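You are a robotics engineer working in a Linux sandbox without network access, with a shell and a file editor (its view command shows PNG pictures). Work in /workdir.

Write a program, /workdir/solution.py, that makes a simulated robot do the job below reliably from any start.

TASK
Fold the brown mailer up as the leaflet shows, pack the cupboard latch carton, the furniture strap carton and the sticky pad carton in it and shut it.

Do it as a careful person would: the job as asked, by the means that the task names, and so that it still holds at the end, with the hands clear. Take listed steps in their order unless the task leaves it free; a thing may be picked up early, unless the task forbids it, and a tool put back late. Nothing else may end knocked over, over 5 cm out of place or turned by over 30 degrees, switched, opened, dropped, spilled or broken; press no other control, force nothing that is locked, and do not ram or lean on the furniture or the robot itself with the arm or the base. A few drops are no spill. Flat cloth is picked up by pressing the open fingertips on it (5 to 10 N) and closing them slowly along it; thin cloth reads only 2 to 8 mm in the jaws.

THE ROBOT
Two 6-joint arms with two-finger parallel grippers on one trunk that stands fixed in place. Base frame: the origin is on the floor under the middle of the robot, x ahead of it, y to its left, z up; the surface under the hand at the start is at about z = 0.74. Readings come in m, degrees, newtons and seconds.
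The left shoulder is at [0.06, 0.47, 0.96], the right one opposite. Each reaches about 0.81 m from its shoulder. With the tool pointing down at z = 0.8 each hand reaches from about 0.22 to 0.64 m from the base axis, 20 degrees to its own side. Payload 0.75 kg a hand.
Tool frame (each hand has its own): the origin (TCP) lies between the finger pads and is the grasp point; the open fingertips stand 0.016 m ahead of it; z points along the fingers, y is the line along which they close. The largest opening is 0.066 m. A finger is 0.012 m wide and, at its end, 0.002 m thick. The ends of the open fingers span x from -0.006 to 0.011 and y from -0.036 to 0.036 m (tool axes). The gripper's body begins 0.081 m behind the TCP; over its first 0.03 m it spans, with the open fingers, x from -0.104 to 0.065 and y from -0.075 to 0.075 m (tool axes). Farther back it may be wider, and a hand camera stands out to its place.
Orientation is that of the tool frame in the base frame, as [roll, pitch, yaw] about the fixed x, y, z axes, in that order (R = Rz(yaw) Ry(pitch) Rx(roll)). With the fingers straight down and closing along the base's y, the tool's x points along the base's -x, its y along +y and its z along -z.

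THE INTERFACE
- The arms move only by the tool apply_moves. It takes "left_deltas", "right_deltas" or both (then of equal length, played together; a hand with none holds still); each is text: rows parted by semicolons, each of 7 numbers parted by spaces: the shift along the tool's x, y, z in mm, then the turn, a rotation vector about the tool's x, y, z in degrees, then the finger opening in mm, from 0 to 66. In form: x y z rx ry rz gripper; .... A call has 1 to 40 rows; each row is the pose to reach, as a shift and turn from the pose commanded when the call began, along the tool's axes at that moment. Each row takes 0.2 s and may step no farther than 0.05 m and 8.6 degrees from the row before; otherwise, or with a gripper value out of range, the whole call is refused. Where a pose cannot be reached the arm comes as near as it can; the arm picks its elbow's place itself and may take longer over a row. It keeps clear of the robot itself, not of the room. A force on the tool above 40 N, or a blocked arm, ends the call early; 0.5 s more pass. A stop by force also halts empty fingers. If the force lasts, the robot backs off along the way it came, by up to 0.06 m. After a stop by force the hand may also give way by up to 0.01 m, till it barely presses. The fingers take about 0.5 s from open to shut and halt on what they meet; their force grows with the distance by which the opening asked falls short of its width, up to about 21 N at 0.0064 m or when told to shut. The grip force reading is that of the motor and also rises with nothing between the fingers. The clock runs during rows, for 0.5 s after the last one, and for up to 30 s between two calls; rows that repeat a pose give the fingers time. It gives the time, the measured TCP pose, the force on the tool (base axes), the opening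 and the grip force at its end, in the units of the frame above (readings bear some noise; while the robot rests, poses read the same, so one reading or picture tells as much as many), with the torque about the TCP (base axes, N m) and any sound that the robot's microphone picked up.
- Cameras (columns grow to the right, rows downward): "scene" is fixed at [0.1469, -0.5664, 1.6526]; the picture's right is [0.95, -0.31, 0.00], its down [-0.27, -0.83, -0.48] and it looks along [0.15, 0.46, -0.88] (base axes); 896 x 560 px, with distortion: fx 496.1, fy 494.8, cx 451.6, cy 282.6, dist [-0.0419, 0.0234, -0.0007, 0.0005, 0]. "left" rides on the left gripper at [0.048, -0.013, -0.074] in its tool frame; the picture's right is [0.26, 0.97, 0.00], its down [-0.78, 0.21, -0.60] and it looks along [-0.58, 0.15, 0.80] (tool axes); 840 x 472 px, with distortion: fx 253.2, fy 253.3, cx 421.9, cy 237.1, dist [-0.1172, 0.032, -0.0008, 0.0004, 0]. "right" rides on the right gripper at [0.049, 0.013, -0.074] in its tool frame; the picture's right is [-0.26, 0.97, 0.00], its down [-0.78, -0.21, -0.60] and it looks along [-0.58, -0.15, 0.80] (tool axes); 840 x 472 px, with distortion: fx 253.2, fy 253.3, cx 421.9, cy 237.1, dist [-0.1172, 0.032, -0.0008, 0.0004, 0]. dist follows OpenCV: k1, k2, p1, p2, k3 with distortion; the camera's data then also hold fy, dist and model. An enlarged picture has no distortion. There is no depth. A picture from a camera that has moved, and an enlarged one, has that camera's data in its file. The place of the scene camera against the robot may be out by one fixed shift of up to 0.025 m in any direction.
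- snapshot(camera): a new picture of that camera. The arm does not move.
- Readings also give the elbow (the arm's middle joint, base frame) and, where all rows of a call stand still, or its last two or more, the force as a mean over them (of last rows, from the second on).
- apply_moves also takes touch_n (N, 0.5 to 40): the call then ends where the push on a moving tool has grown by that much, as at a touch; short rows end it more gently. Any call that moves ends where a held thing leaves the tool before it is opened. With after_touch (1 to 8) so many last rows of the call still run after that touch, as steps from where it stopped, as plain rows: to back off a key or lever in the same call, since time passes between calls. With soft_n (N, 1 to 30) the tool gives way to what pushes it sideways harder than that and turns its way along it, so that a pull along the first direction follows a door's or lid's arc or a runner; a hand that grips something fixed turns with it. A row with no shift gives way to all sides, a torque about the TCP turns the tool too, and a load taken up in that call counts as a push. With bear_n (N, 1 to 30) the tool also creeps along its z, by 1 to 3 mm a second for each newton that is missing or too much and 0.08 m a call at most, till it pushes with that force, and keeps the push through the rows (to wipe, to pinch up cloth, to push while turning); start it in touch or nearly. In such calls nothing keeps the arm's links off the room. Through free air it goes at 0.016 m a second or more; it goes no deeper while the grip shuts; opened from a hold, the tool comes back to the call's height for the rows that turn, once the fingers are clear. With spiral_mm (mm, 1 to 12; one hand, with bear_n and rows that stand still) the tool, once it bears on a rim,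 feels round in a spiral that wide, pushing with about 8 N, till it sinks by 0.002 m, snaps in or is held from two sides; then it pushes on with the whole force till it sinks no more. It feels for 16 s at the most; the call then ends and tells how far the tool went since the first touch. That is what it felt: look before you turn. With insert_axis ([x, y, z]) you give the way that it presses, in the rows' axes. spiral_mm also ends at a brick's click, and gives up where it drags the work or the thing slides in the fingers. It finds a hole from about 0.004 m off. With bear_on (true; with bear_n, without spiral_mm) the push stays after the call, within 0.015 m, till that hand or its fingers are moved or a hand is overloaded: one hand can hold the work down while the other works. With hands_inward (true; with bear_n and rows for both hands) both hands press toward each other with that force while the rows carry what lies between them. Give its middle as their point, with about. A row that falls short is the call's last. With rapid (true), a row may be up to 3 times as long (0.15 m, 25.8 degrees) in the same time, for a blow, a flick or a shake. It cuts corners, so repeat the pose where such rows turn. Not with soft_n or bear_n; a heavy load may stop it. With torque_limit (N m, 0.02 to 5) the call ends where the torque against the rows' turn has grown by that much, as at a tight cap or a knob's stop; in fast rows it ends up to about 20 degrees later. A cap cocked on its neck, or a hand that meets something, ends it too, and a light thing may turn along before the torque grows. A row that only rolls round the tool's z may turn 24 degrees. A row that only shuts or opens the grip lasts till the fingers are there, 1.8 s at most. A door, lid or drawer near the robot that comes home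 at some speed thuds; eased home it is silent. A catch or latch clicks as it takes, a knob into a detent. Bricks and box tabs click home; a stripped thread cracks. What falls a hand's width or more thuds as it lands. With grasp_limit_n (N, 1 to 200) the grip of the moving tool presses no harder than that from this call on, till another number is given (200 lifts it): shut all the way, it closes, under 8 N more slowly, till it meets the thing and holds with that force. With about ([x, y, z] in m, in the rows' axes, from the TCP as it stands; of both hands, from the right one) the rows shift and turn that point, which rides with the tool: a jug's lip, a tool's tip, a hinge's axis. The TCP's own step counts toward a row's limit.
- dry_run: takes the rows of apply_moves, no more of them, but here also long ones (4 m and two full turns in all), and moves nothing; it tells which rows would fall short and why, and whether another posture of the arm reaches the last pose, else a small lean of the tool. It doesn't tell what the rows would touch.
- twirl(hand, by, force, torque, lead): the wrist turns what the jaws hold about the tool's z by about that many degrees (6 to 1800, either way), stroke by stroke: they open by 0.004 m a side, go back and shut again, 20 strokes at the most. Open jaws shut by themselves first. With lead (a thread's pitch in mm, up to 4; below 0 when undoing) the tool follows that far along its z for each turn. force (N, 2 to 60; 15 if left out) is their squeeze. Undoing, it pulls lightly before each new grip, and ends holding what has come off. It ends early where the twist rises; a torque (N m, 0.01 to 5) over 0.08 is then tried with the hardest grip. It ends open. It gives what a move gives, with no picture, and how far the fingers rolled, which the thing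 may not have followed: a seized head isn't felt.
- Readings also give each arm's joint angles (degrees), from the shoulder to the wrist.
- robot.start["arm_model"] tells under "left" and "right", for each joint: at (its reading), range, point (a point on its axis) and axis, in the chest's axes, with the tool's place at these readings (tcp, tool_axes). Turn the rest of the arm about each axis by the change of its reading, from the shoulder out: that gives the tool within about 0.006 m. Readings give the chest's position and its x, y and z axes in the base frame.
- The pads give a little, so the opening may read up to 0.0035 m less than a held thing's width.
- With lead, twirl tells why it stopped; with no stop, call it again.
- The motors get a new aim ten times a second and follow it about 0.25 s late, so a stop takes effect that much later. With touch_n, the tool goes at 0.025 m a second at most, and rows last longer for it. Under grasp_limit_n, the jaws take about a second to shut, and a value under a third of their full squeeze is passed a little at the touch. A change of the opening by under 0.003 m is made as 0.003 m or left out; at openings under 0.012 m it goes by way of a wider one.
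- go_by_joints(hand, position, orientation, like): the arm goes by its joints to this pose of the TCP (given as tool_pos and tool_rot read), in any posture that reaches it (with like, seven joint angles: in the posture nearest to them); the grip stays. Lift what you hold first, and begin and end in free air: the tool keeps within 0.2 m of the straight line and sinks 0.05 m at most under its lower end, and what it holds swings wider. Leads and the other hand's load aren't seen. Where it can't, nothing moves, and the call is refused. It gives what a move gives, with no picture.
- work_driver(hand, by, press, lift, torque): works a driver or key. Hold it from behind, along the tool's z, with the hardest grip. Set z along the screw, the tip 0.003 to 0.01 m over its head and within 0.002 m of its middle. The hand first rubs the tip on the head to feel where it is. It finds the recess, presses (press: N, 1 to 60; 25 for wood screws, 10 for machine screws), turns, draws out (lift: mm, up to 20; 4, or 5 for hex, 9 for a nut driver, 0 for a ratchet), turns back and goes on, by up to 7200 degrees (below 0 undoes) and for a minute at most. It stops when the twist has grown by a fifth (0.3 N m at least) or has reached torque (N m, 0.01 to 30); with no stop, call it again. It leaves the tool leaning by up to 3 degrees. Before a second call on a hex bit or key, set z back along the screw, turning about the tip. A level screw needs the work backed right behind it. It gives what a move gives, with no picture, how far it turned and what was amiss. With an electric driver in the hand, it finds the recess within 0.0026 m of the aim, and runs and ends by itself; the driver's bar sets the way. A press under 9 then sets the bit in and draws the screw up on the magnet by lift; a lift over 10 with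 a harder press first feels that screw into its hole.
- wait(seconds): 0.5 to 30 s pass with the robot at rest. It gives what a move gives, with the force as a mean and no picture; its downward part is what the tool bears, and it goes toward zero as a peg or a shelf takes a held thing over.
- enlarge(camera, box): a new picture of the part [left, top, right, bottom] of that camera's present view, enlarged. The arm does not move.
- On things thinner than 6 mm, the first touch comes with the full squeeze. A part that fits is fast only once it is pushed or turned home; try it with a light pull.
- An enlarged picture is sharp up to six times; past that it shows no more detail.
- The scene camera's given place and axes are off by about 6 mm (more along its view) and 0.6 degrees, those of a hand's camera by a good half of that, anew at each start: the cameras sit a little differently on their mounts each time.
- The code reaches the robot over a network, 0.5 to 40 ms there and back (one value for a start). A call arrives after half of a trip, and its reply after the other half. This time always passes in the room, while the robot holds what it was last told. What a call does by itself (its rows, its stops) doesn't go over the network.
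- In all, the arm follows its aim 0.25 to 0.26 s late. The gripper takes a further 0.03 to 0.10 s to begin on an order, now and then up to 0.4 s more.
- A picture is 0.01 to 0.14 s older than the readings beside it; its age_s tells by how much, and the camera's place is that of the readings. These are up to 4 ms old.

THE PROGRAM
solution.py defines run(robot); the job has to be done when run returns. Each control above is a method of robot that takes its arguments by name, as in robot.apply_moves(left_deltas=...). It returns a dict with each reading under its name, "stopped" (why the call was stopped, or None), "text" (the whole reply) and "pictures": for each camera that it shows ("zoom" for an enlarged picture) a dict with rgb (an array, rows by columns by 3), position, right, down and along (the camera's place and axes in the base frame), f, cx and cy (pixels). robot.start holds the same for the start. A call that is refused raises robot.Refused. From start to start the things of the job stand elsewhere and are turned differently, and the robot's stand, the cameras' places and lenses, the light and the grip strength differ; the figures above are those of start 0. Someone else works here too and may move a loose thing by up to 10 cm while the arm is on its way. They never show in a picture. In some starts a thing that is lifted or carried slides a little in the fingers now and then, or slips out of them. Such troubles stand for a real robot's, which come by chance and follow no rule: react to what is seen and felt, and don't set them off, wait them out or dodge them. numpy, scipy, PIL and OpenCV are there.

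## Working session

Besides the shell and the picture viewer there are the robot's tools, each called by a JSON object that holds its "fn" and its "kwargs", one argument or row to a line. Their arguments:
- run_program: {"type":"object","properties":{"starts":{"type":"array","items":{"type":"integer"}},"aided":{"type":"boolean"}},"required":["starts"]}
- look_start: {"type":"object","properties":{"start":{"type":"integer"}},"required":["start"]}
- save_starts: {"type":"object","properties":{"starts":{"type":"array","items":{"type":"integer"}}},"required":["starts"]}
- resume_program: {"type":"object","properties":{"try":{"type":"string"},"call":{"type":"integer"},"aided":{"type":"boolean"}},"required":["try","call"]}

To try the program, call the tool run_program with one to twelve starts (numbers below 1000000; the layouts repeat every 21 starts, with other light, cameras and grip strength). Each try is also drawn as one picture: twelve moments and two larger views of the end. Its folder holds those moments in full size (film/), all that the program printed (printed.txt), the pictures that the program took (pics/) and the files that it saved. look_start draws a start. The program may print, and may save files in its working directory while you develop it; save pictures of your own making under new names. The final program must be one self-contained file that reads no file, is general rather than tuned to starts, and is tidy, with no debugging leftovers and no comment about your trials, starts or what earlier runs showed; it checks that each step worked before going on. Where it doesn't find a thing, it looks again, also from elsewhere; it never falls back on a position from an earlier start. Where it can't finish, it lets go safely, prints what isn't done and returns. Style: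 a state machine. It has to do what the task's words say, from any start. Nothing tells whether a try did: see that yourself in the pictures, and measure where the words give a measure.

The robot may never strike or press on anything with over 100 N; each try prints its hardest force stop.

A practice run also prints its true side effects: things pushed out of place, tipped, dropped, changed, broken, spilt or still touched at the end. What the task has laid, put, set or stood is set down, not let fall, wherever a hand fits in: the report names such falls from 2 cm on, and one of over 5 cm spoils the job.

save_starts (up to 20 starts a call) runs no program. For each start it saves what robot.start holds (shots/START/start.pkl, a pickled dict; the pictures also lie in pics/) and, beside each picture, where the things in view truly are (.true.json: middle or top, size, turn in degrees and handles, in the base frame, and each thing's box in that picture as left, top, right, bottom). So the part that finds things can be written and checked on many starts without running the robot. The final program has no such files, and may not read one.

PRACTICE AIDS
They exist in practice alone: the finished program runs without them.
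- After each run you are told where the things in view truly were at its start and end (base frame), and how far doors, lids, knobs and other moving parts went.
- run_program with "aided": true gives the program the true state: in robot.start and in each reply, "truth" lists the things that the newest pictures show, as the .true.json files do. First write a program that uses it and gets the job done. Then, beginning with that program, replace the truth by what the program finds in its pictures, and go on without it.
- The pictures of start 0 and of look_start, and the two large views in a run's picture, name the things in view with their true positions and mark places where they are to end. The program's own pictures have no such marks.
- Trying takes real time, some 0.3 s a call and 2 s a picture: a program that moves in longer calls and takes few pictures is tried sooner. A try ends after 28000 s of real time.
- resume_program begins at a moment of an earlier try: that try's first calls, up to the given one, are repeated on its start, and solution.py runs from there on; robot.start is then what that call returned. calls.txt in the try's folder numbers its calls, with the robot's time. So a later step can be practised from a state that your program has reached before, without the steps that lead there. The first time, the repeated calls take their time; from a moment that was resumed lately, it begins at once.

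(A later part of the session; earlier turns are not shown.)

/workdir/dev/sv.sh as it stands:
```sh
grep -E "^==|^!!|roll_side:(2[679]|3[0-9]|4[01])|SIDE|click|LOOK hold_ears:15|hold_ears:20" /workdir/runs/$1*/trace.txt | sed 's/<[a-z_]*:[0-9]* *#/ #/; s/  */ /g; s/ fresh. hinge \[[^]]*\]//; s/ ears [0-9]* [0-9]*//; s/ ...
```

```bash
cd /workdir/dev; sh sv.sh 068 | head -30; grep -h "TEXT" ../runs/068*/trace.txt | cut -c1-90
```

```text
== fold the left side ck08_325.pkl t0 real0
  [89.1 20.9 5.1] edge [ 64.3 136.2] walls 88 88
 :26  [-0.4 86. 71.5] F [-5 9 5] w24.3
  [90.4 51.2 10.1] edge [ 29.7 105.7] walls 88 88
 :27  [-2.7 85.1 50.9] F [-1 4 16] w26.2
  [ 90.4 100.6 33.5] edge [39.4 23. ] walls 88 88
 :29  [ 0.6 74.3 24. ] F [-3 4 3] w46.7
  [90.3 99.5 46.2] edge [49.6 14.7] walls 88 88
 :31  [ 2.8 86.2 24. ] F [ 3 -5 -1] w16.5
  [ 90.3 71.4 101.4] edge [78.7 7.2] walls 88 88
 :32  [ 1.2 87. 16.9] F [ 1 -2 10] w16.2
  [ 89.7 71.4 102.7] edge [80.2 7.2] walls 88 88
 :34  [-0.1 89.7 13.2] F [ 1 1 11] w9.5
  [ 90.4 75.8 104.5] edge [87.1 6.2] walls 88 88
 :35  [ 0.9 83.6 18. ] F [-3 4 0] w30.0
  [ 89.7 78.8 100.5] edge [86. 6.] walls 88 88
 TEXT heard: click, click
 :31  [ 1.5 87.6 20.6] F [ 4 -7 -4] w17.3
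  [89.7 80.1 99.2] edge [85.9 5.8] walls 89 88
 :32  [ 0.8 89.3 14.5] F [ 2 -2 7] w10.0
  [90.3 80.9 99.4] edge [87. 5.6] walls 89 88
 :35  [ 1.4 83.3 18.2] F [-3 4 0] w30.2
  [89.7 81. 98.3] edge [85.9 5.7] walls 89 88
 :38  [ 1.7 86.9 90.4] F [ 1 -1 -3] w36.2
  [89.7 81. 98.3] edge [85.9 5.7] walls 89 88
 :39  [-0.2 78.7 82.2] F [-4 3 2] w0.0
 :40  [-1.4 79.1 68.8] F [ 1 -4 20] w0.0
 :41  [ -1.9 151.8 119.4] F [ 4 -1 -2] w0.0
== fold the tuck flap ck09_405.pkl t623 real145
    TEXT stopped in row 8 (left hand): the held thing left the tool; the commanded pose is
    TEXT heard: click, click
```

```bash
cd /workdir/dev && wc -l core.py vision0.py box.py track.py find.py job.py harness.py && cat job.py
```

```text
   364 core.py
   209 vision0.py
    66 box.py
   195 track.py
   101 find.py
   930 job.py
   155 harness.py
  2020 total


# ---------------------------------------------------------------- plans

# Where the mailer's base is put: while it is flat, while its walls are folded, and while its lid is worked on.
FLAT_PLACE, WALL_PLACE, LID_PLACE = on_table(294, 0, 0), on_table(400, 0, 0), on_table(335, 0, 0)
WORK_WIDTH, WORK_DEPTH = 320, 600

# Poses of the left hand (x, y, z, yaw and leans); the right hand mirrors them.
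LOOKOUTS = [(290, 270, 1000, 180, 14, 0), (400, 330, 930, 180, 14, 0), (300, 150, 1020, 180, 14, -12)]
ROUGH_SIGHTS = [(340, 90, 840, 120, 0, 5), (300, 60, 890, 170, -5, 0), (400, 120, 850, 60, 15, 0), (350, 160, 870, 100, 0, -15),
                (320, 100, 820, 130, 10, 25)]
FINE_SIGHTS = [(340, 90, 830, 120, 0, 5), (380, 40, 800, 130, -15, 20), (300, 120, 790, 90, 0, 25), (440, 80, 800, 10, 10, 10),
               (280, 30, 800, 190, 15, 5), (330, 60, 790, 40, -10, 15), (370, 140, 810, 180, 0, 45)]

ENDS = {"back": 1, "front": -1}
WALLS = [f"{end} wall" for end in ENDS]
SLIDE_SPOTS = [(0, 190), (35, 190), (0, 135), (190, 110), (90, 115), (150, 60)]

# While a wall swings up by its ear: the wall's angle, the ear's angle, and how far the hand rises above the ear's crease.
SWING_STOPS = (0, 30, 60, 90, 110, 130, 150)
SWING_EAR = {"back": (50, 42, 25, 0, -25, -48, -62), "front": (50, 42, 25, 0, -25, -45, -55)}
SWING_RISE = {"back": (15,) * 7, "front": (0, 10, 24, 29, 29, 29, 29)}

# The angles of a side's three creases: rolled in, sprung out again, raised and flat.
ROLLED, SPRUNG, RAISED, FLAT = (90.0, 93.0, 87.0), (50.0, 38.0, 68.0), (45.0, 10.0, 10.0), (0.0, 0.0, 0.0)

# Corners of the gripper's rail, camera and counterweight, from the fingertips.
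GRIPPER = np.array([(x, y * s, -z) for xs, y, zs in (((-22, 18), 75, (81, 110)), ((25, 65), 22, (90, 125)), ((-107, -30), 22, (116, 156)))
                    for x in xs for z in zs for s in (1, 0, -1)])
STAND_FRONT, STAND_TOP, FOOT_RADIUS = 170, 833, 100
TAB_GRIP, CARTON_GRIP, FULL_GRIP, PINCH_DEPTH = 6, 9, 200, 9.5


def side_creases(arm):
    return [f"{arm.name} {part}" for part in ("outer wall", "wall top", "inner wall")]


def gap(points, others):
    """The least level distance between two sets of points."""
    return cKDTree(points[:, :2]).query(others[:, :2])[0].min()


def gap_to_blank(carton, pose):
    outline = np.float32(OUTLINE)
    return -max(cv2.pointPolygonTest(outline, (p[0], p[1]), True) for p in pose.inverse()(carton.footprint()))


def room_to_stand(pose, side):
    """How far a gripper keeps from the robot's stand and from its arm's foot."""
    points = pose(GRIPPER)
    to_stand = np.hypot(np.maximum(points[:, 0] - STAND_FRONT, 0), np.maximum(points[:, 2] - STAND_TOP, 0))
    return min(to_stand.min(), (np.linalg.norm(points[:, :2] - (60, 470 * side), axis=1) - FOOT_RADIUS).min())


class Grasp:
    """A hand's pose on a carton, in the carton's frame, and its opening before it shuts."""

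    def __init__(self, pose, opening, upright):
        self.pose, self.opening, self.upright = pose, opening, upright


def grasps(arm, carton, others):
    """Ways to take a carton across its width that the arm can reach, the plainest first."""
    length, width, height = carton.size
    found = []
    for lean, tilt, end, along, opening in itertools.product(
            (0, 12, -12, 24, -24), (0, 7, -7), (1, -1), (0, 0.16, -0.16), (min(66, width + 22), width + 9)):
        held = Pose((along * length, 0, height - PINCH_DEPTH), turn((tilt, lean, 0)) @ tool_axes(Z, end * X))
        pose = carton.pose * held
        q = arm.joints_for(pose, vec(40, 0, 100, 0, 70, 0))
        if q is None or (q < JOINT_LOW + 8).any() or (q > JOINT_HIGH - 4).any() or room_to_stand(pose, arm.side) < 10:
            continue
        tips = pose([(x, y * (opening / 2 + 2), 0) for x in (-6, 6) for y in (1, -1)])
        blocked = any((np.abs(other.pose.inverse()(tips)[:, :2]) < other.size[:2] / 2 + 2).all(1).any() for other in others)
        cost = 100 * blocked + abs(lean) + 3 * abs(tilt) + 30 * abs(along) + 4 * (opening < width + 10) + abs(q[5]) / 100
        found.append((cost, Grasp(held, opening, lean == tilt == 0)))
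    return [grasp for _, grasp in sorted(found, key=lambda item: item[0])]


# ---------------------------------------------------------------- skills

class Hands:
    """What the two hands can see and do."""

    def __init__(self, robot):
        self.robot, self.motion = robot, Motion(robot)
        self.arms = self.left, self.right = [self.motion.arms[name] for name in SIDE]
        self.box, self.cartons, self.packed, self.rounds, self.held = None, {}, [], [], None

    def other(self, arm):
        return self.right if arm is self.left else self.left

    # ---- moving

    def go(self, arm, *ways, step=25.0, **options):
        """A move through free air."""
        self.motion.move({arm: ways}, step, **options)

    def work(self, arm, *ways, step=10.0, **options):
        """A move in touch with something."""
        self.motion.move({arm: ways}, step, free=False, **options)

    def travel(self, poses):
        """Takes each hand, open, to a pose in the clear: it first gets there and then turns, if it can."""
        paths = {}
        for arm, pose in poses.items():
            there = Way(pose, 66, roomy=True)
            options = [[Pose(pose.p, arm.goal.R), there], [Pose(arm.goal.p * (1, 1, 0) + pose.p[2] * Z, arm.goal.R), there], [there]]
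            paths[arm] = next((ways for ways in options if self.motion.reaches(arm, *ways)), None)
            if paths[arm] is None:
                self.motion.swing(arm, pose, vec(50, 0, 100, 0, 70, 0))
                paths[arm] = [there]
        self.motion.move(paths, 35)

    def stand_by(self, *arms):
        """Puts the hands beside the mailer, with their cameras on it."""
        x, y = np.clip(self.box.pose.p[:2] - (15, 0), (280, -80), (400, 80))
        self.travel({arm: Pose((x, y + 235 * arm.side, 905), tool_axes((0, 0.3 * arm.side, 1), arm.side * Y)) for arm in arms or self.arms})

    def release(self, arm, back=80):
        """Stops pushing, opens the fingers if they pinch something and draws the hand back along itself."""
        pose, pinching = arm.pose, arm.opening < arm.width - 1
        ways = [Way(pose, push=(0, 0, 0))] + [Way(opening=min(66, arm.width + 28), dwell=2)] * int(pinching)
        for distance in (back, back / 2, 0):
            if self.motion.reaches(arm, *ways, pose * Pose(-distance * Z)):
                return self.work(arm, *ways, pose * Pose(-distance * Z), step=15, grasp_limit_n=FULL_GRIP)

    def bear_down(self, arm, force):
        """Presses down till about this force is read, the joints' friction included."""
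        self.work(arm, Way(push=(10 - force) * Z))
        lacking = force - np.linalg.norm(arm.force)
        if abs(lacking) > 2:
            self.work(arm, Way(push=self.motion.push[arm.name] - np.clip(lacking, -10, 8) * Z))

    def pinch(self, arm, way, what, least=1.0, most=4.0, step=10.0):
        """Shuts the fingers and checks by their opening that they hold the card."""
        self.work(arm, way, Way(opening=0, dwell=2), step=step)
        self.check_pinch(arm, what, least, most)

    @staticmethod
    def check_pinch(arm, what, least=1.0, most=4.0):
        if not least < arm.width < most:
            raise Trouble(f"the {arm.name} hand does not hold the {what}")

    # ---- seeing

    def view(self, arm):
        return View(self.robot.snapshot(camera=arm.name)["pictures"][arm.name], arm.camera_pose(), (arm.eye, arm.width))

    def scene(self):
        return View(self.robot.snapshot(camera="scene")["pictures"]["scene"])

    def look(self, arms=None, reach=8, seek=None, loose=None, guesses=({},)):
        """Fits the mailer's model to the hand cameras' pictures: its place within `reach`, the creases in `seek` within the spans
        given and those in `loose` by a little, from each guess at the angles. Where it is not there, it is sought farther off."""
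        sights, fits = [Sight(self.view(arm), arm.hue) for arm in arms or self.arms], []
        for radius in (0, reach, 40, 130):
            fits += [fit_mailer(sights, self.box.bent(guess), radius, seek or {}, loose or {}) for guess in guesses]
            box, met, tried = max(fits, key=lambda fit: fit[1] - 0.35 * fit[2] - 0.3 * np.linalg.norm(fit[0].pose.p - self.box.pose.p))
            if radius and met > 0.55 * max(tried, 60):
                break
        if met < 0.35 * max(tried, 60):
            raise Trouble("the mailer is not seen where it should be")
        self.box.pose, self.box.angles = box.pose, box.angles

    def look_in_place(self, arms=None, **options):
        """Like look, for a hand that is already close to the mailer."""
        before = self.box.pose
        self.look(arms, **options)
        if np.linalg.norm(self.box.pose.p - before.p) > 25 or abs(wrap(self.box.pose.yaw - before.yaw)) > 12:
            raise Trouble("the mailer has moved")

    def expect(self, name, low, high, redo=None):
        if not low <= self.box.angles[name] <= high:
            raise Trouble(f"the {name} stands at {self.box.angles[name]:.0f} degrees", redo)

    def lookouts(self):
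        """Pictures of the table from one lookout after another."""
        for x, y, z, yaw, lean_x, lean_y in LOOKOUTS:
            self.travel({arm: Pose((x, y * arm.side, z), grip_axes(yaw, lean_x, lean_y * arm.side)) for arm in self.arms})
            yield [self.view(arm) for arm in self.arms]

    def find_cartons(self, names):
        """Finds the cartons on the table, from more lookouts till each is seen whole."""
        seen = {name: [] for name in names}
        for views in self.lookouts():
            for name in names:
                seen[name] += filter(None, (seek_carton(view, name) for view in views))
            if all(any(carton.misfit < 3 for carton in seen[name]) for name in names):
                break
        for name in names:
            found = min(seen[name], key=lambda carton: carton.misfit, default=None) or seek_carton(self.scene(), name)
            if found is None:
                raise Trouble(f"the {name} is not in view")
            self.cartons[name] = found

    def measure_arms(self, poses):
        """Looks at the flat blank from several poses, and fits the arms' errors and the blank's place to what is seen."""
        sights = []
        for arm in self.arms:
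            views = []
            for x, y, z, yaw, lean_x, lean_y in poses:
                way = Way(Pose((x, y * arm.side + self.box.pose.p[1] / 2, z), grip_axes(yaw * arm.side, lean_x, lean_y * arm.side)), 66)
                if self.motion.reaches(arm, way):
                    self.go(arm, way, step=35)
                    views.append((self.view(arm), arm.joints))
            self.stand_by(arm)
            own = [(arm, q, *seen) for view, q in views for seen in [blank_from(view, self.box)] if seen]
            eye = fit_eye(arm, [view for view, _ in views]) if len(own) >= 3 else None
            if eye is None:
                raise Trouble(f"the {arm.name} camera does not see the flat mailer well enough")
            arm.eye, arm.hue, sights = eye, card_hue([view for view, _ in views], self.box), sights + own
        errors, pose, misfits = calibrate(self.arms, self.rounds + [(self.box.pose, sights)])
        if np.percentile(misfits, 75) > 3:
            raise Trouble("the views of the flat mailer do not agree")
        self.rounds.append((pose, sights))
        self.box.pose, (self.left.calibration, self.right.calibration) = pose, errors

    # ---- holding and moving the mailer

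    def slide(self, target, within, within_angle):
        """Slides the mailer over the table under both hands' fingertips till it lies near the target."""
        cartons = np.vstack([carton.footprint() for carton in self.loose_cartons()])
        riding = self.box.pose.inverse()(cartons)
        for slack in (1, 1, 1.3, 1.6, 2, 2):
            start = self.box.pose
            d = target.minus(start)
            if np.linalg.norm(d[:2]) < slack * within and abs(d[5]) < slack * within_angle:
                return
            path = [start.nudged(d * np.r_[min(1, 3 * t) if d[0] < 0 else t, [t] * 5]) for t in np.linspace(0, 1, 7)]
            spots = SLIDE_SPOTS[:3] if self.box.angles["back wall"] > 20 else SLIDE_SPOTS
            tracks = {}
            for arm in self.arms:
                options = [[Pose(pose((u, v * arm.side, CARD)), tool_axes((0.2, 0, 1), arm.side * Y)) for pose in path] for u, v in spots
                           if gap(start([(u, v * arm.side, 0)]), np.vstack([cartons, start(riding)])) > 25]
                tracks[arm] = next((track for track in options if min(p.p[0] for p in track) > 252 and self.motion.reaches(arm, *track)), None)
                if tracks[arm] is None:
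                    raise Trouble(f"the {arm.name} hand cannot reach the mailer")
            self.motion.move({arm: [Way(track[0].shifted(70 * Z), 66)] for arm, track in tracks.items()}, 35)
            self.look()
            if np.linalg.norm(self.box.pose.p - start.p) > 12:
                continue
            self.motion.move({arm: [Way(track[0].shifted(26 * Z), 0, step=25), Way(track[0], step=5), Way(push=-12 * Z)]
                              for arm, track in tracks.items()}, free=False)
            self.motion.move({arm: [Way(b, push=6 * unit(b.p - a.p + 1e-6) - 12 * Z) for a, b in zip(track, track[1:])]
                              for arm, track in tracks.items()}, 8, free=False)
            self.motion.move({arm: [Way(arm.pose, push=(0, 0, 0)), arm.pose.shifted(50 * Z)] for arm in self.arms}, 15, free=False)
            self.box.pose = start.nudged(0.8 * d)
            self.stand_by()
            self.look(reach=12 + 0.3 * np.linalg.norm(d[:2]) + abs(d[5]))
        raise Trouble("the mailer does not slide to its place")

    def hold_base(self, arm, u, v, lean=0.2):
        """Presses the shut fingers on card that lies flat; v counts toward the hand's own side, and so does its camera."""
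        def at(back, v, z):
            return self.box.pose * Pose((u - back, v * arm.side, z), tool_axes((0, lean * arm.side, 1), arm.side * Y))

        self.go(arm, Way(at(15, max(v, 230), 140), roomy=True), Way(at(10, v, 110), 66), step=35)
        self.look_in_place()
        self.go(arm, Way(at(10, v, 100), 0, dwell=1), at(0, v, 70), at(0, v, 10), step=30)
        self.work(arm, at(0, v, CARD), step=4)
        self.bear_down(arm, 26)

    def lift_off(self, arm):
        """Takes a holding hand up out of the mailer and to its side."""
        self.work(arm, Way(arm.pose, push=(0, 0, 0)), arm.pose.shifted(20 * Z), Way(arm.pose.shifted((-8, 0, 100)), step=30))

    def press_ears(self, arm, ends):
        """Stands the fingertips on ears of the hand's side and takes them inward and down, which draws their walls upright."""
< truncated lines 280-613 >
... * grasp.pose
                hover = pose.shifted(50 * Z + 25 * pose.R[:, 0] * (1, 1, 0))
                ways = [Way(Pose(arm.goal.p * (1, 1, 0) + max(arm.goal.p[2], hover.p[2] + 30) * Z, arm.goal.R)),
                        Way(hover.shifted(30 * Z), 66, roomy=True), hover]
                if self.motion.reaches(arm, *ways, pose):
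                    break
            else:
                raise Trouble(f"the {name} is out of reach")
            self.go(arm, *ways, step=35)
            seen = seek_carton(self.view(arm), name)
            if seen is None or seen.misfit > 5:
                self.find_cartons([name])
                continue
            facing = carton.pose.yaw + wrap(seen.pose.yaw - carton.pose.yaw, 180)
            self.cartons[name] = Carton(name, Pose(seen.pose.p, rot_z(facing)), seen.size)
            if np.linalg.norm(seen.pose.p - carton.pose.p) < 12 and abs(facing - carton.pose.yaw) < 10 and (seen.size == carton.size).all():
                return grasp
        raise Trouble(f"the {name} does not stay where it is seen")

    def pick(self, arm, name, grasp):
        """Takes a carton and lifts it a little."""
        carton = self.cartons[name]
        pose = carton.pose * grasp.pose
        self.go(arm, Way(pose.shifted(22 * Z), grasp.opening, dwell=1))
        self.motion.settle(arm, within=1.2)
        self.work(arm, pose, step=6)
        if arm.pose.p[2] > pose.p[2] + 4:
            raise Trouble(f"the fingers came down on something beside the {name}")
        self.work(arm, Way(opening=0, dwell=4), grasp_limit_n=CARTON_GRIP)
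        self.check_carton(arm, name)
        self.held = arm, name, pose
        self.carry(arm, name, pose.shifted(25 * Z), step=10)

    def check_carton(self, arm, name):
        if abs(arm.width - CARTONS[name][0][1] + 1) > 4:
            raise Trouble(f"the {arm.name} hand does not hold the {name}")

    def carry(self, arm, name, *ways, step=20.0):
        self.work(arm, *ways, step=step, carrying=True)
        self.check_carton(arm, name)

    def set_down(self, arm, name, pose, spare):
        """Lowers the hand to a pose, opens it by `spare` and lifts it."""
        self.carry(arm, name, Way(pose.shifted(12 * Z), step=10), pose, step=4)
        self.work(arm, Way(opening=min(66, arm.width + spare), dwell=3), grasp_limit_n=FULL_GRIP)
        self.held = None
        self.work(arm, pose.shifted(20 * Z), Way(pose.shifted(80 * Z), step=20), step=6)

    def put_back(self):
        """Sets a carton that is still in the hand down where it was taken."""
        (arm, name, pose), self.held = self.held, None
        self.check_carton(arm, name)
        up = arm.pose.shifted(max(0, TABLE + 110 - arm.pose.p[2]) * Z)
        self.carry(arm, name, Way(up, 0), Way(pose.shifted((up.p[2] - pose.p[2]) * Z), roomy=True))
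        self.set_down(arm, name, pose, 14)

    def in_the_way(self, carton):
        foot = carton.footprint()
        return gap_to_blank(carton, self.box.pose) < 12 or ((np.abs(foot[:, 1]) < WORK_WIDTH) & (foot[:, 0] < WORK_DEPTH)).any()

    def parking_place(self, arm, carton):
        """The nearest free place beside the work area, or None."""
        facing = carton.pose.yaw - wrap(carton.pose.yaw, 180)
        spots = [carton.at(on_table(x, (WORK_WIDTH + beyond + carton.size[1] / 2) * arm.side, facing))
                 for x in range(290, 521, 15) for beyond in (15, 35, 55)]
        free = [spot for spot in spots if gap_to_blank(spot, self.box.pose) > 20
                and all(gap(spot.footprint(), other.footprint()) > 22 for other in self.loose_cartons(carton.name))]
        return min(free, key=lambda spot: abs(spot.pose.p[0] - carton.pose.p[0]) + 3 * abs(spot.pose.p[1]), default=None)

    def park(self, arm, name, grasp):
        """Moves a carton over which the hand hovers to a free place."""
        spot = self.parking_place(arm, self.cartons[name])
        if spot is None:
            raise Trouble(f"there is no free place for the {name}")
        self.pick(arm, name, grasp)
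        for pose in (spot.pose, spot.pose * Pose(R=rot_z(180))):
            way = Way((pose * grasp.pose).shifted(25 * Z), roomy=True)
            if self.motion.reaches(arm, way, pose * grasp.pose) and room_to_stand(pose * grasp.pose, arm.side) > 10:
                self.carry(arm, name, way)
                self.cartons[name] = spot.at(pose)
                break
        self.set_down(arm, name, self.cartons[name].pose * grasp.pose, 14)

    def put_in(self, arm, name, grasp):
        """Takes a carton over which the hand hovers and lays it in the mailer, on those already there."""
        floor = CARD + sum(CARTONS[other][0][2] for other in self.packed)
        self.pick(arm, name, grasp)

        def at(v, up):
            place = self.box.pose * Pose((2, v * arm.side, floor + up))
            return min((place * Pose(R=rot_z(yaw)) * grasp.pose for yaw in (90, -90)), key=lambda pose: -pose.R[1, 0] * arm.side)

        beside = at(220, 100 - floor)
        self.carry(arm, name, Way(beside.shifted(-70 * Z), roomy=True), beside)
        self.look_in_place()
        self.carry(arm, name, at(0, 100 - floor), at(0, 78 - floor))
        self.motion.settle(arm, within=1.0)
        self.set_down(arm, name, at(0, 0 if self.packed else 4), 6)
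        self.go(arm, at(0, 125 - floor))

    def lies_inside(self, arm, name):
        """Looks into the mailer for a carton."""
        self.go(arm, Way(self.box.pose * Pose((-5, 60 * arm.side, 120), tool_axes(Z, arm.side * Y)), 66, roomy=True))
        floor = TABLE + CARD + sum(CARTONS[other][0][2] for other in self.packed)
        seen = seek_carton(self.view(arm), name, floor, 3)
        self.stand_by(arm)
        if seen is None:
            return False
        u, v, z = self.box.pose.inverse()(seen.pose(CUBE * seen.size)).T
        return np.abs(u).max() < 50 and np.abs(v).max() < 79 and z.max() < 66


# ---------------------------------------------------------------- the job

class Job(Hands):
    """A state machine. Each state looks, acts and checks its own result; if it fails, the hands let go and it is tried again."""
    TRIES = 4

    def __init__(self, robot):
        super().__init__(robot)
        self.states = {
            "find the mailer": (self.find_mailer,),
            "clear the table": (self.clear_table,),
            "measure the arms": (self.measure_finely,),
            "fold the back wall": (self.wall, "back"),
            "fold the front wall": (self.wall, "front"),
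            "fold the left ears": (self.ears, self.left),
            "fold the right ears": (self.ears, self.right),
            "fold the right side": (self.side, self.right, True),
            "fold the left side": (self.side, self.left, False),
            "fold the tuck flap": (self.tuck,),
            "fold the left wing": (self.wing, self.left),
            "fold the right wing": (self.wing, self.right),
            **{f"pack the {name}": (self.pack, name) for name in CARTONS},
            "shut the lid": (self.shut,)}
        self.to_do, self.failed = list(self.states), collections.Counter()

    @property
    def failures(self):
        """How often the present state has failed."""
        return self.failed[self.to_do[0]]

    def run(self):
        while self.to_do and self.failures < self.TRIES:
            self.step()
        print("not done: " + "; ".join(self.to_do) if self.to_do else "the mailer is folded, packed and shut")

    def step(self):
        """Runs the present state, and goes on to the next if it worked."""
        state = self.to_do[0]
        action, *arguments = self.states[state]
        try:
            action(*arguments)
        except (Trouble, self.robot.Refused) as trouble:
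            print(f"{state}: {trouble}")
            self.failed[state] += 1
            self.recover()
            if getattr(trouble, "redo", None):
                self.to_do.insert(0, trouble.redo)
        else:
            self.to_do.pop(0)

    def recover(self):
        """Lets go of everything, takes the hands out of the way and makes their aims known again."""
        biases, actions = [arm.bias for arm in self.arms], [(self.put_back,)] if self.held else []
        for arm in sorted(self.arms, key=lambda arm: np.linalg.norm(self.motion.push[arm.name])) if self.box else ():
            actions += [(self.release, arm), (self.stand_by, arm), (self.motion.swing, arm)]
        for action, *arguments in actions:
            try:
                action(*arguments)
            except (Trouble, self.robot.Refused) as trouble:
                print(f"letting go: {trouble}")
        self.left.bias, self.right.bias = biases

    # ---- states

    def find_mailer(self):
        for arm in self.arms:
            self.motion.swing(arm, Pose((300, 280 * arm.side, 1000), grip_axes(180, 14)), vec(40, 0, 100, 0, 70, 40))
        for views in self.lookouts():
            pose, score = max((seek_blank(view) for view in views + [self.scene()]), key=lambda found: found[1])
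            if score > 0.55:
                self.box = Mailer(pose)
                self.box = seek_base([Sight(view, card_hue([view], self.box)) for view in views], self.box, 50, 10)
                self.measure_arms(ROUGH_SIGHTS)
                return
        raise Trouble("the flat mailer is not in view")

    def clear_table(self):
        """Moves the cartons out of the work area and the blank into its middle."""
        for last in (False, True):
            self.find_cartons(CARTONS)
            for name in sorted(CARTONS, key=lambda name: -abs(self.cartons[name].pose.p[1])):
                carton = self.cartons[name]
                arm = self.arm_for(carton)
                if self.in_the_way(carton) and (last or self.parking_place(arm, carton)):
                    self.park(arm, name, self.approach(arm, name))
            self.stand_by()
            self.look(reach=15)
            self.slide(FLAT_PLACE, 16, 5)

    def measure_finely(self):
        self.look(reach=15)
        self.measure_arms(FINE_SIGHTS)

    def wall(self, end):
        name = f"{end} wall"
        creases = dict(seek={name: 45} | {f"{side} {end} ear": 36 for side in SIDE}, loose={"lid": 3})
        self.look(**creases)
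        if self.box.angles[name] < 68:
            if end == "front":
                self.slide(WALL_PLACE, 24, 5)
            elif self.box.angles[name] < 10:
                self.slide(FLAT_PLACE, 22, 7)
            self.swing_wall(self.left, end)
            self.stand_by()
            self.look(reach=15, **creases)
        self.expect(name, 68, 100)

    def ears(self, arm):
        holder, names = self.other(arm), {end: f"{arm.name} {end} ear" for end in ("front", "back")}
        self.look()
        self.slide(WALL_PLACE, 24, 5)
        self.hold_base(holder, -17, 40)
        self.look_in_place(seek=dict.fromkeys(names.values(), 15), loose=dict.fromkeys(WALLS, 3))
        for end, name in names.items():
            if self.box.angles[name] < 75:
                self.fold_ear(arm, end)
        self.stand_by(arm)
        self.lift_off(holder)
        self.stand_by(holder)
        self.look(seek=dict.fromkeys(names.values(), 90), loose=dict.fromkeys(WALLS, 3))
        for name in names.values():
            self.expect(name, 75, 110)

    def side(self, arm, first):
        holder, creases = self.other(arm), side_creases(arm)
        if not self.failures:
            self.motion.clicks = 0
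        elif not self.motion.clicks:
            self.look(seek={creases[0]: 18} | dict.fromkeys(WALLS * first, 24), loose=dict.fromkeys(creases, 4),
                      guesses=[dict(zip(creases, angles)) for angles in (SPRUNG, RAISED, FLAT)])
        flat = self.box.angles[creases[0]] < 12
        if first:
            if flat:
                self.slide(WALL_PLACE, 30, 7)
            self.hold_ears(holder)
        else:
            self.hold_side(holder, WALL_PLACE)
            self.look_in_place()
        if flat:
            self.raise_side(arm)
        self.roll_side(arm)
        self.stand_by(arm)
        self.release(holder)
        self.stand_by(holder)
        if self.motion.clicks < 2:
            raise Trouble(f"the tabs of the {arm.name} side have not clicked")
        self.box.angles.update(dict.fromkeys(WALLS, 90.0))
        self.look()

    def tuck(self):
        self.look(seek={"lid": 30, "tuck flap": 45 if self.failures else 12})
        self.hold_side(self.right, LID_PLACE)
        self.look_in_place(loose={"lid": 4})
        self.fold_tuck(self.left)
        self.stand_by(self.left)
        self.release(self.right, 70)
        self.stand_by(self.right)
        self.look(seek={"lid": 25, "tuck flap": 36})
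        self.expect("tuck flap", 50, 100)
        self.expect("lid", -65, -30)

    def wing(self, arm):
        holder, name = self.other(arm), f"{arm.name} lid wing"
        creases = dict(seek={name: 27}, loose={"lid": 3}, guesses=[{name: angle} for angle in (88, 44, 0)])
        if self.failures:
            self.look(**creases)
        if self.box.angles[name] < 83:
            self.hold_side(holder, LID_PLACE)
            self.look_in_place(loose={"lid": 1.5})
            self.fold_wing(arm)
            self.stand_by(arm)
            self.release(holder, 70)
            self.stand_by(holder)
            self.look(**creases)
        self.expect(name, 83, 110)

    def pack(self, name):
        arm = self.arm_for(self.cartons[name])
        if self.failures:
            self.look()
        if not (self.failures and self.lies_inside(arm, name)):
            grasp = self.approach(arm, name)
            if not grasp.upright:
                self.park(arm, name, grasp)
                grasp = self.approach(arm, name)
            self.put_in(arm, name, grasp)
            if not self.lies_inside(arm, name):
                raise Trouble(f"the {name} does not lie in the mailer")
        self.packed.append(name)

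    def shut(self):
        wings = [f"{side} lid wing" for side in SIDE]
        if self.failures:
            self.look(seek={"lid": 18, "tuck flap": 24}, guesses=[{"lid": angle, "tuck flap": 70} for angle in (-35, 0, 35, 70)])
        if self.box.angles["lid"] < -25:
            self.look(seek=dict.fromkeys(wings, 21), loose={"lid": 3, "tuck flap": 3})
            for side, wing in zip(SIDE, wings):
                self.expect(wing, 82, 115, redo=f"fold the {side} wing")
        self.hold_top(self.right)
        if self.box.angles["lid"] < 30:
            self.bring_lid_over(self.left)
            self.stand_by(self.left)
            self.look_in_place(seek={"lid": 21, "tuck flap": 18})
        self.close_lid(self.left)
        self.stand_by(self.left)
        self.release(self.right)
        self.stand_by(self.right)
        self.robot.wait(seconds=10)
        self.look(seek={"lid": 30, "tuck flap": 30})
        self.expect("lid", 87, 96)
        self.expect("tuck flap", 75, 130)


def run(robot):
    Job(robot).run()
```

```bash
cd /workdir/dev && sed -n 275,450p job.py
```

```text
            tips = np.array([box.panel(f"{arm.name} {end} ear")((113.5 * ENDS[end], 131 * side, CARD / 2)) for end in ends])
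            opening = np.clip(np.linalg.norm(tips[0] - tips[-1]) + 3 * share - 1.7, 0, 66) * (len(ends) - 1)
            return Way(Pose(tips.mean(0) + up * Z, box.pose.R @ tool_axes((0, 0.3 * side, 1), -side * Y)), opening, **more)

        self.go(arm, on(0, 35), on(0, 10, dwell=2))
        self.motion.settle(arm)
        self.work(arm, on(0), Way(push=-4.5 * len(ends) * Z, dwell=1), step=3)
        if arm.pose.p[2] < arm.goal.p[2] - 6:
            raise Trouble(f"the {arm.name} hand has missed the ears")
        self.work(arm, *[on(share, dwell=1) for share in (0.25, 0.5, 0.75, 1)], step=2)

    def hold_ears(self, arm):
        """Holds the mailer down and its front and back walls upright, by both ears of the hand's side."""
        hover = self.box.pose * Pose((0, 88 * arm.side, 128), tool_axes((0, 0.3 * arm.side, 1), -arm.side * Y))
        creases = dict(seek=dict.fromkeys(WALLS, 24), loose={f"{arm.name} {end} ear": 4 for end in ENDS})
        self.go(arm, Way(hover.shifted((-15, 130 * arm.side, 20)), roomy=True), Way(hover, 66), step=35)
        self.look_in_place(**creases)
        for end in ENDS:
            if self.box.angles[f"{end} wall"] < 71:
                self.press_ears(arm, [end])
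                self.work(arm, Way(arm.pose, push=(0, 0, 0)), arm.pose.shifted(30 * Z), step=5)
                self.go(arm, Way(hover, 66))
                self.look_in_place(**creases)
        self.press_ears(arm, ENDS)
        self.bear_down(arm, 26)
        self.box.angles.update(dict.fromkeys(WALLS, 84.0))
        self.look_in_place(**creases)
        for wall in WALLS:
            self.expect(wall, 80, 97)
        lacking = 175 - sum(self.box.angles[wall] for wall in WALLS)
        if abs(lacking) > 5:
            self.work(arm, Way(arm.goal.shifted(-0.36 * lacking * Z), arm.opening - lacking, dwell=2))
        self.box.angles.update(dict.fromkeys(WALLS, 90.0))

    def hold_side(self, arm, target=None):
        """Pinches the finished side wall, takes the mailer to the target by it, and presses it on the table."""
        def at(pose, z, v=90):
            return pose * Pose((-22 - 0.35 * (z - 52), v * arm.side, z), tool_axes((-0.35, 0, 1), X))

        self.go(arm, Way(at(self.box.pose, 140, 190), roomy=True), Way(at(self.box.pose, 110), 66), step=35)
        self.look_in_place()
        self.go(arm, Way(at(self.box.pose, 100), 40), at(self.box.pose, 52))
        self.pinch(arm, Way(), "side wall", 6, 12)
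        if target:
            self.work(arm, at(target, 52), step=15)
            self.box.pose = target
        self.bear_down(arm, 22)

    def hold_top(self, arm):
        """Presses on top of a side wall from outside, clear of the lid's way."""
        def at(v, z):
            return self.box.pose * Pose((0, v * arm.side, z), tool_axes((0, 0.75 * arm.side, 1), -X))

        self.go(arm, Way(at(170, 140), roomy=True), at(115, 105), step=35)
        self.look_in_place()
        self.go(arm, Way(at(90.5, 80), 0, dwell=2))
        self.motion.settle(arm)
        self.work(arm, at(90.5, 71), step=4)
        self.bear_down(arm, 22)

    # ---- folding

    def lift_edge(self, arm, creases, u, v, top):
        """Bends up a flap that lies flat, by the friction of one fingertip on its edge, so that the edge stays off the table."""
        self.go(arm, Way(self.box.pose * Pose((u, (v - 18) * arm.side, 50), tool_axes((0, 0.15 * arm.side, 1), -X)), 50, roomy=True), step=35)
        self.look_in_place()
        base, name = self.box.pose, creases[-1]
        out = base.R @ Y * arm.side

        def at(angle, beyond, z, **more):
            edge = self.box.bent(dict.fromkeys(creases, angle / len(creases))).panel(name)((u, (v + beyond) * arm.side, z))
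            axes = base.R @ rot_x(-arm.side * (8 + angle / 3)) @ tool_axes(Z, -X)
            return Way(finger_at(edge, axes, 50, out), 50, **more)

        self.go(arm, at(0, 6, 30), at(0, 6, 10))
        self.motion.settle(arm)
        self.work(arm, at(0, 6, 0, step=3), Way(push=-5 * Z))
        self.work(arm, at(0, 0, 0, push=-6 * out - 4 * Z, step=2), Way(push=-6 * out - 2 * Z, dwell=1))
        for angle in range(10, top + 1, 10):
            self.work(arm, at(angle, 0, 1, push=-6 * (out * cos(angle) + Z * sin(angle))), step=5)
        self.work(arm, at(top, 8, 1, push=(0, 0, 0)), at(45, 30, 1))
        self.box.angles.update(dict.fromkeys(creases, 18 / len(creases)))
        self.look_in_place([arm], seek={name: 21}, loose=dict.fromkeys(creases, 5))
        if self.box.panel(name)((u, v * arm.side, 0))[2] < TABLE + 7:
            raise Trouble(f"the {name} did not come up")

    def swing_wall(self, arm, end):
        """Pinches the root of a wall's ear and swings the wall well past upright, so that it stays up."""
        box, holder, side, sign = self.box, self.other(arm), arm.side, ENDS[end]
        wall, ear, radius = f"{end} wall", f"{arm.name} {end} ear", 47

        def fork(angle, opening=0, out=9, z=CARD / 2, **more):
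            rise = np.interp(angle, SWING_STOPS, SWING_RISE[end])
            panel = box.bent({wall: angle, ear: np.interp(angle, SWING_STOPS, SWING_EAR[end])}).panel(ear)
            axes = tool_axes((sign * sin(rise), side * cos(rise), 0), -X)
            return Way(panel * Pose((sign * (56.5 + radius), side * (90 + out), z), axes), opening, **more)

        def bending(angle, inward=0):
            axes = box.bent({wall: angle}).panel(wall).R
            return axes[:, 2] * (1.8 * angle + 24) / radius - sign * inward * axes[:, 0]

        def under(beyond, below):
            panel = box.bent({ear: np.interp(start, SWING_STOPS, SWING_EAR[end])}).panel(ear)
            point = edge() + panel.R @ (0, side * beyond, -below)
            return Way(finger_at(np.maximum(point, (-np.inf, -np.inf, TABLE + 2.5)), fork(start).pose.R, 36, -panel.R[:, 2]), 36)

        def edge():
            return box.panel(ear)((sign * (56.5 + radius), side * 141.5, 0))

        self.hold_base(holder, -30 if end == "back" else -17, 15, lean=0.15)
        if edge()[2] < TABLE + 7:
            self.lift_edge(arm, [ear], 101 * sign, 141.5, 50)
        start = max(0.0, box.angles[wall])
        self.go(arm, Way(under(45, 7).pose, 36, roomy=True), under(12, 7))
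        self.motion.settle(arm, within=1.2)
        self.work(arm, under(-11, 7), fork(start, 30, 32, 15), fork(start, 14, 22, 6), fork(start, 14, 9, 6), step=7)
        self.pinch(arm, fork(start), ear)
        box.angles[wall] = 45.0
        self.work(arm, *[fork(a, push=bending(a)) for a in range(10, 91, 10) if a > start])
        self.check_pinch(arm, ear)
        box.angles[wall], radius = 90.0, np.clip(arm.pose.p[2] - TABLE - CARD / 2, 35, 50)
        if end == "back":
            holding = WALL_PLACE * box.pose.inverse() * holder.goal
            box.pose = WALL_PLACE
            self.work(holder, Way(push=5 * unit(holding.p - holder.goal.p) - 9 * Z))
            self.motion.move({holder: [holding, Way(push=-12 * Z)], arm: [fork(90, push=bending(90))]}, 10, free=False)
            self.look(reach=20)
        self.work(arm, fork(92, push=bending(92, 6)))
        self.lift_off(holder)
        on_flap = box.pose * Pose((0, -210 * side, CARD), tool_axes((0, -0.38 * side, 1), -side * Y))
        self.go(holder, on_flap.shifted((-30, 0, 90)), on_flap.shifted(8 * Z), step=35)
        self.work(holder, on_flap, step=4)
        self.bear_down(holder, 24)
        self.work(arm, *[fork(a, push=bending(a, 4)) for a in np.linspace(92, 135, 6)[1:]])
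        self.work(arm, fork(143, push=bending(143, 2) - 4 * Z), fork(150, push=bending(150, 2) - 10 * Z))
        box.angles[wall] = 80.0
        self.work(arm, *[fork(a, push=bending(a) * (a - 80) / 70) for a in range(140, 79, -10)])
        self.work(arm, fork(80, 36, dwell=2), fork(80, 36).pose * Pose(-85 * Z), step=15)
        self.lift_off(holder)

    def fold_ear(self, arm, end):
        """Sweeps an ear in against its wall and pinches it flat there, so that it springs back to a right angle."""
        side, sign, name = arm.side, ENDS[end], f"{arm.name} {end} ear"
        wall = self.box.panel(f"{end} wall")

        def at(y, z, opening, late=0.0, back=0, **more):
            rise, height = (33 - 10 * late, 18 + 20 * late) if end == "back" else (43, 18)
            axes = wall.R @ tool_axes((sign * sin(rise), side * cos(rise), 0), -X)
            point = wall((sign * (56.5 + height), side * (90 + y), z)) - back * axes[:, 2]
            return Way(finger_at(point, axes, opening, wall.R[:, 2]), opening, **more)

        behind = min(-12, 52 * sin(self.box.angles[name]) - 16)
        self.go(arm, Way(Pose(self.box.pose((0, 230 * side, 110)), at(0, 0, 0).pose.R), 0, roomy=True, step=35),
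                at(38, behind, 0, back=70), at(38, behind, 0))
        self.work(arm, at(38, 8, 0), at(30, 22, 0), at(17, 29, 0), at(13, 34, 44, step=3.5), at(0, 37, 46))
        self.work(arm, at(-16, 30, 35, 0.4), at(-25, 18, 22, 1))
        self.work(arm, at(-25, CARD / 2, 0, 1), Way(dwell=2), step=8)
        self.work(arm, at(-20, 30, 36, 1, dwell=1), at(0, 37, 46, 1), at(0, 37, 46, 1, back=90), step=15)
        self.box.angles[name] = 90.0

    def raise_side(self, arm):
        """Gets a finger under the edge of a side flap, and bends the flap up till it stays well off the table."""
        box, side = self.box, arm.side
        outer, top, inner = side_creases(arm)

        def at(angle, beyond, below):
            point = box.bent({outer: angle}).panel(inner)((-3, side * (234.8 + beyond), -below))
            axes = box.pose.R @ rot_x(-side * 30) @ tool_axes(Z, -X)
            return Way(finger_at(np.maximum(point, (-np.inf, -np.inf, TABLE + 2.5)), axes, 40, box.pose.R @ Y * side), 40)

        if box.panel(inner)((0, 234.8 * side, 0))[2] < TABLE + 7:
            self.lift_edge(arm, [top, inner], -3, 234.8, 60)
        start = box.angles[outer]
        self.go(arm, Way(at(start, 15, 0).pose.shifted(30 * Z), 40, roomy=True), at(start, 15, 9))
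        self.motion.settle(arm, within=1.5)
        self.work(arm, at(start, -12, 9), *[at(angle, -14, 6) for angle in (8, 20, 32, 44, 56) if angle > start], step=8)
```

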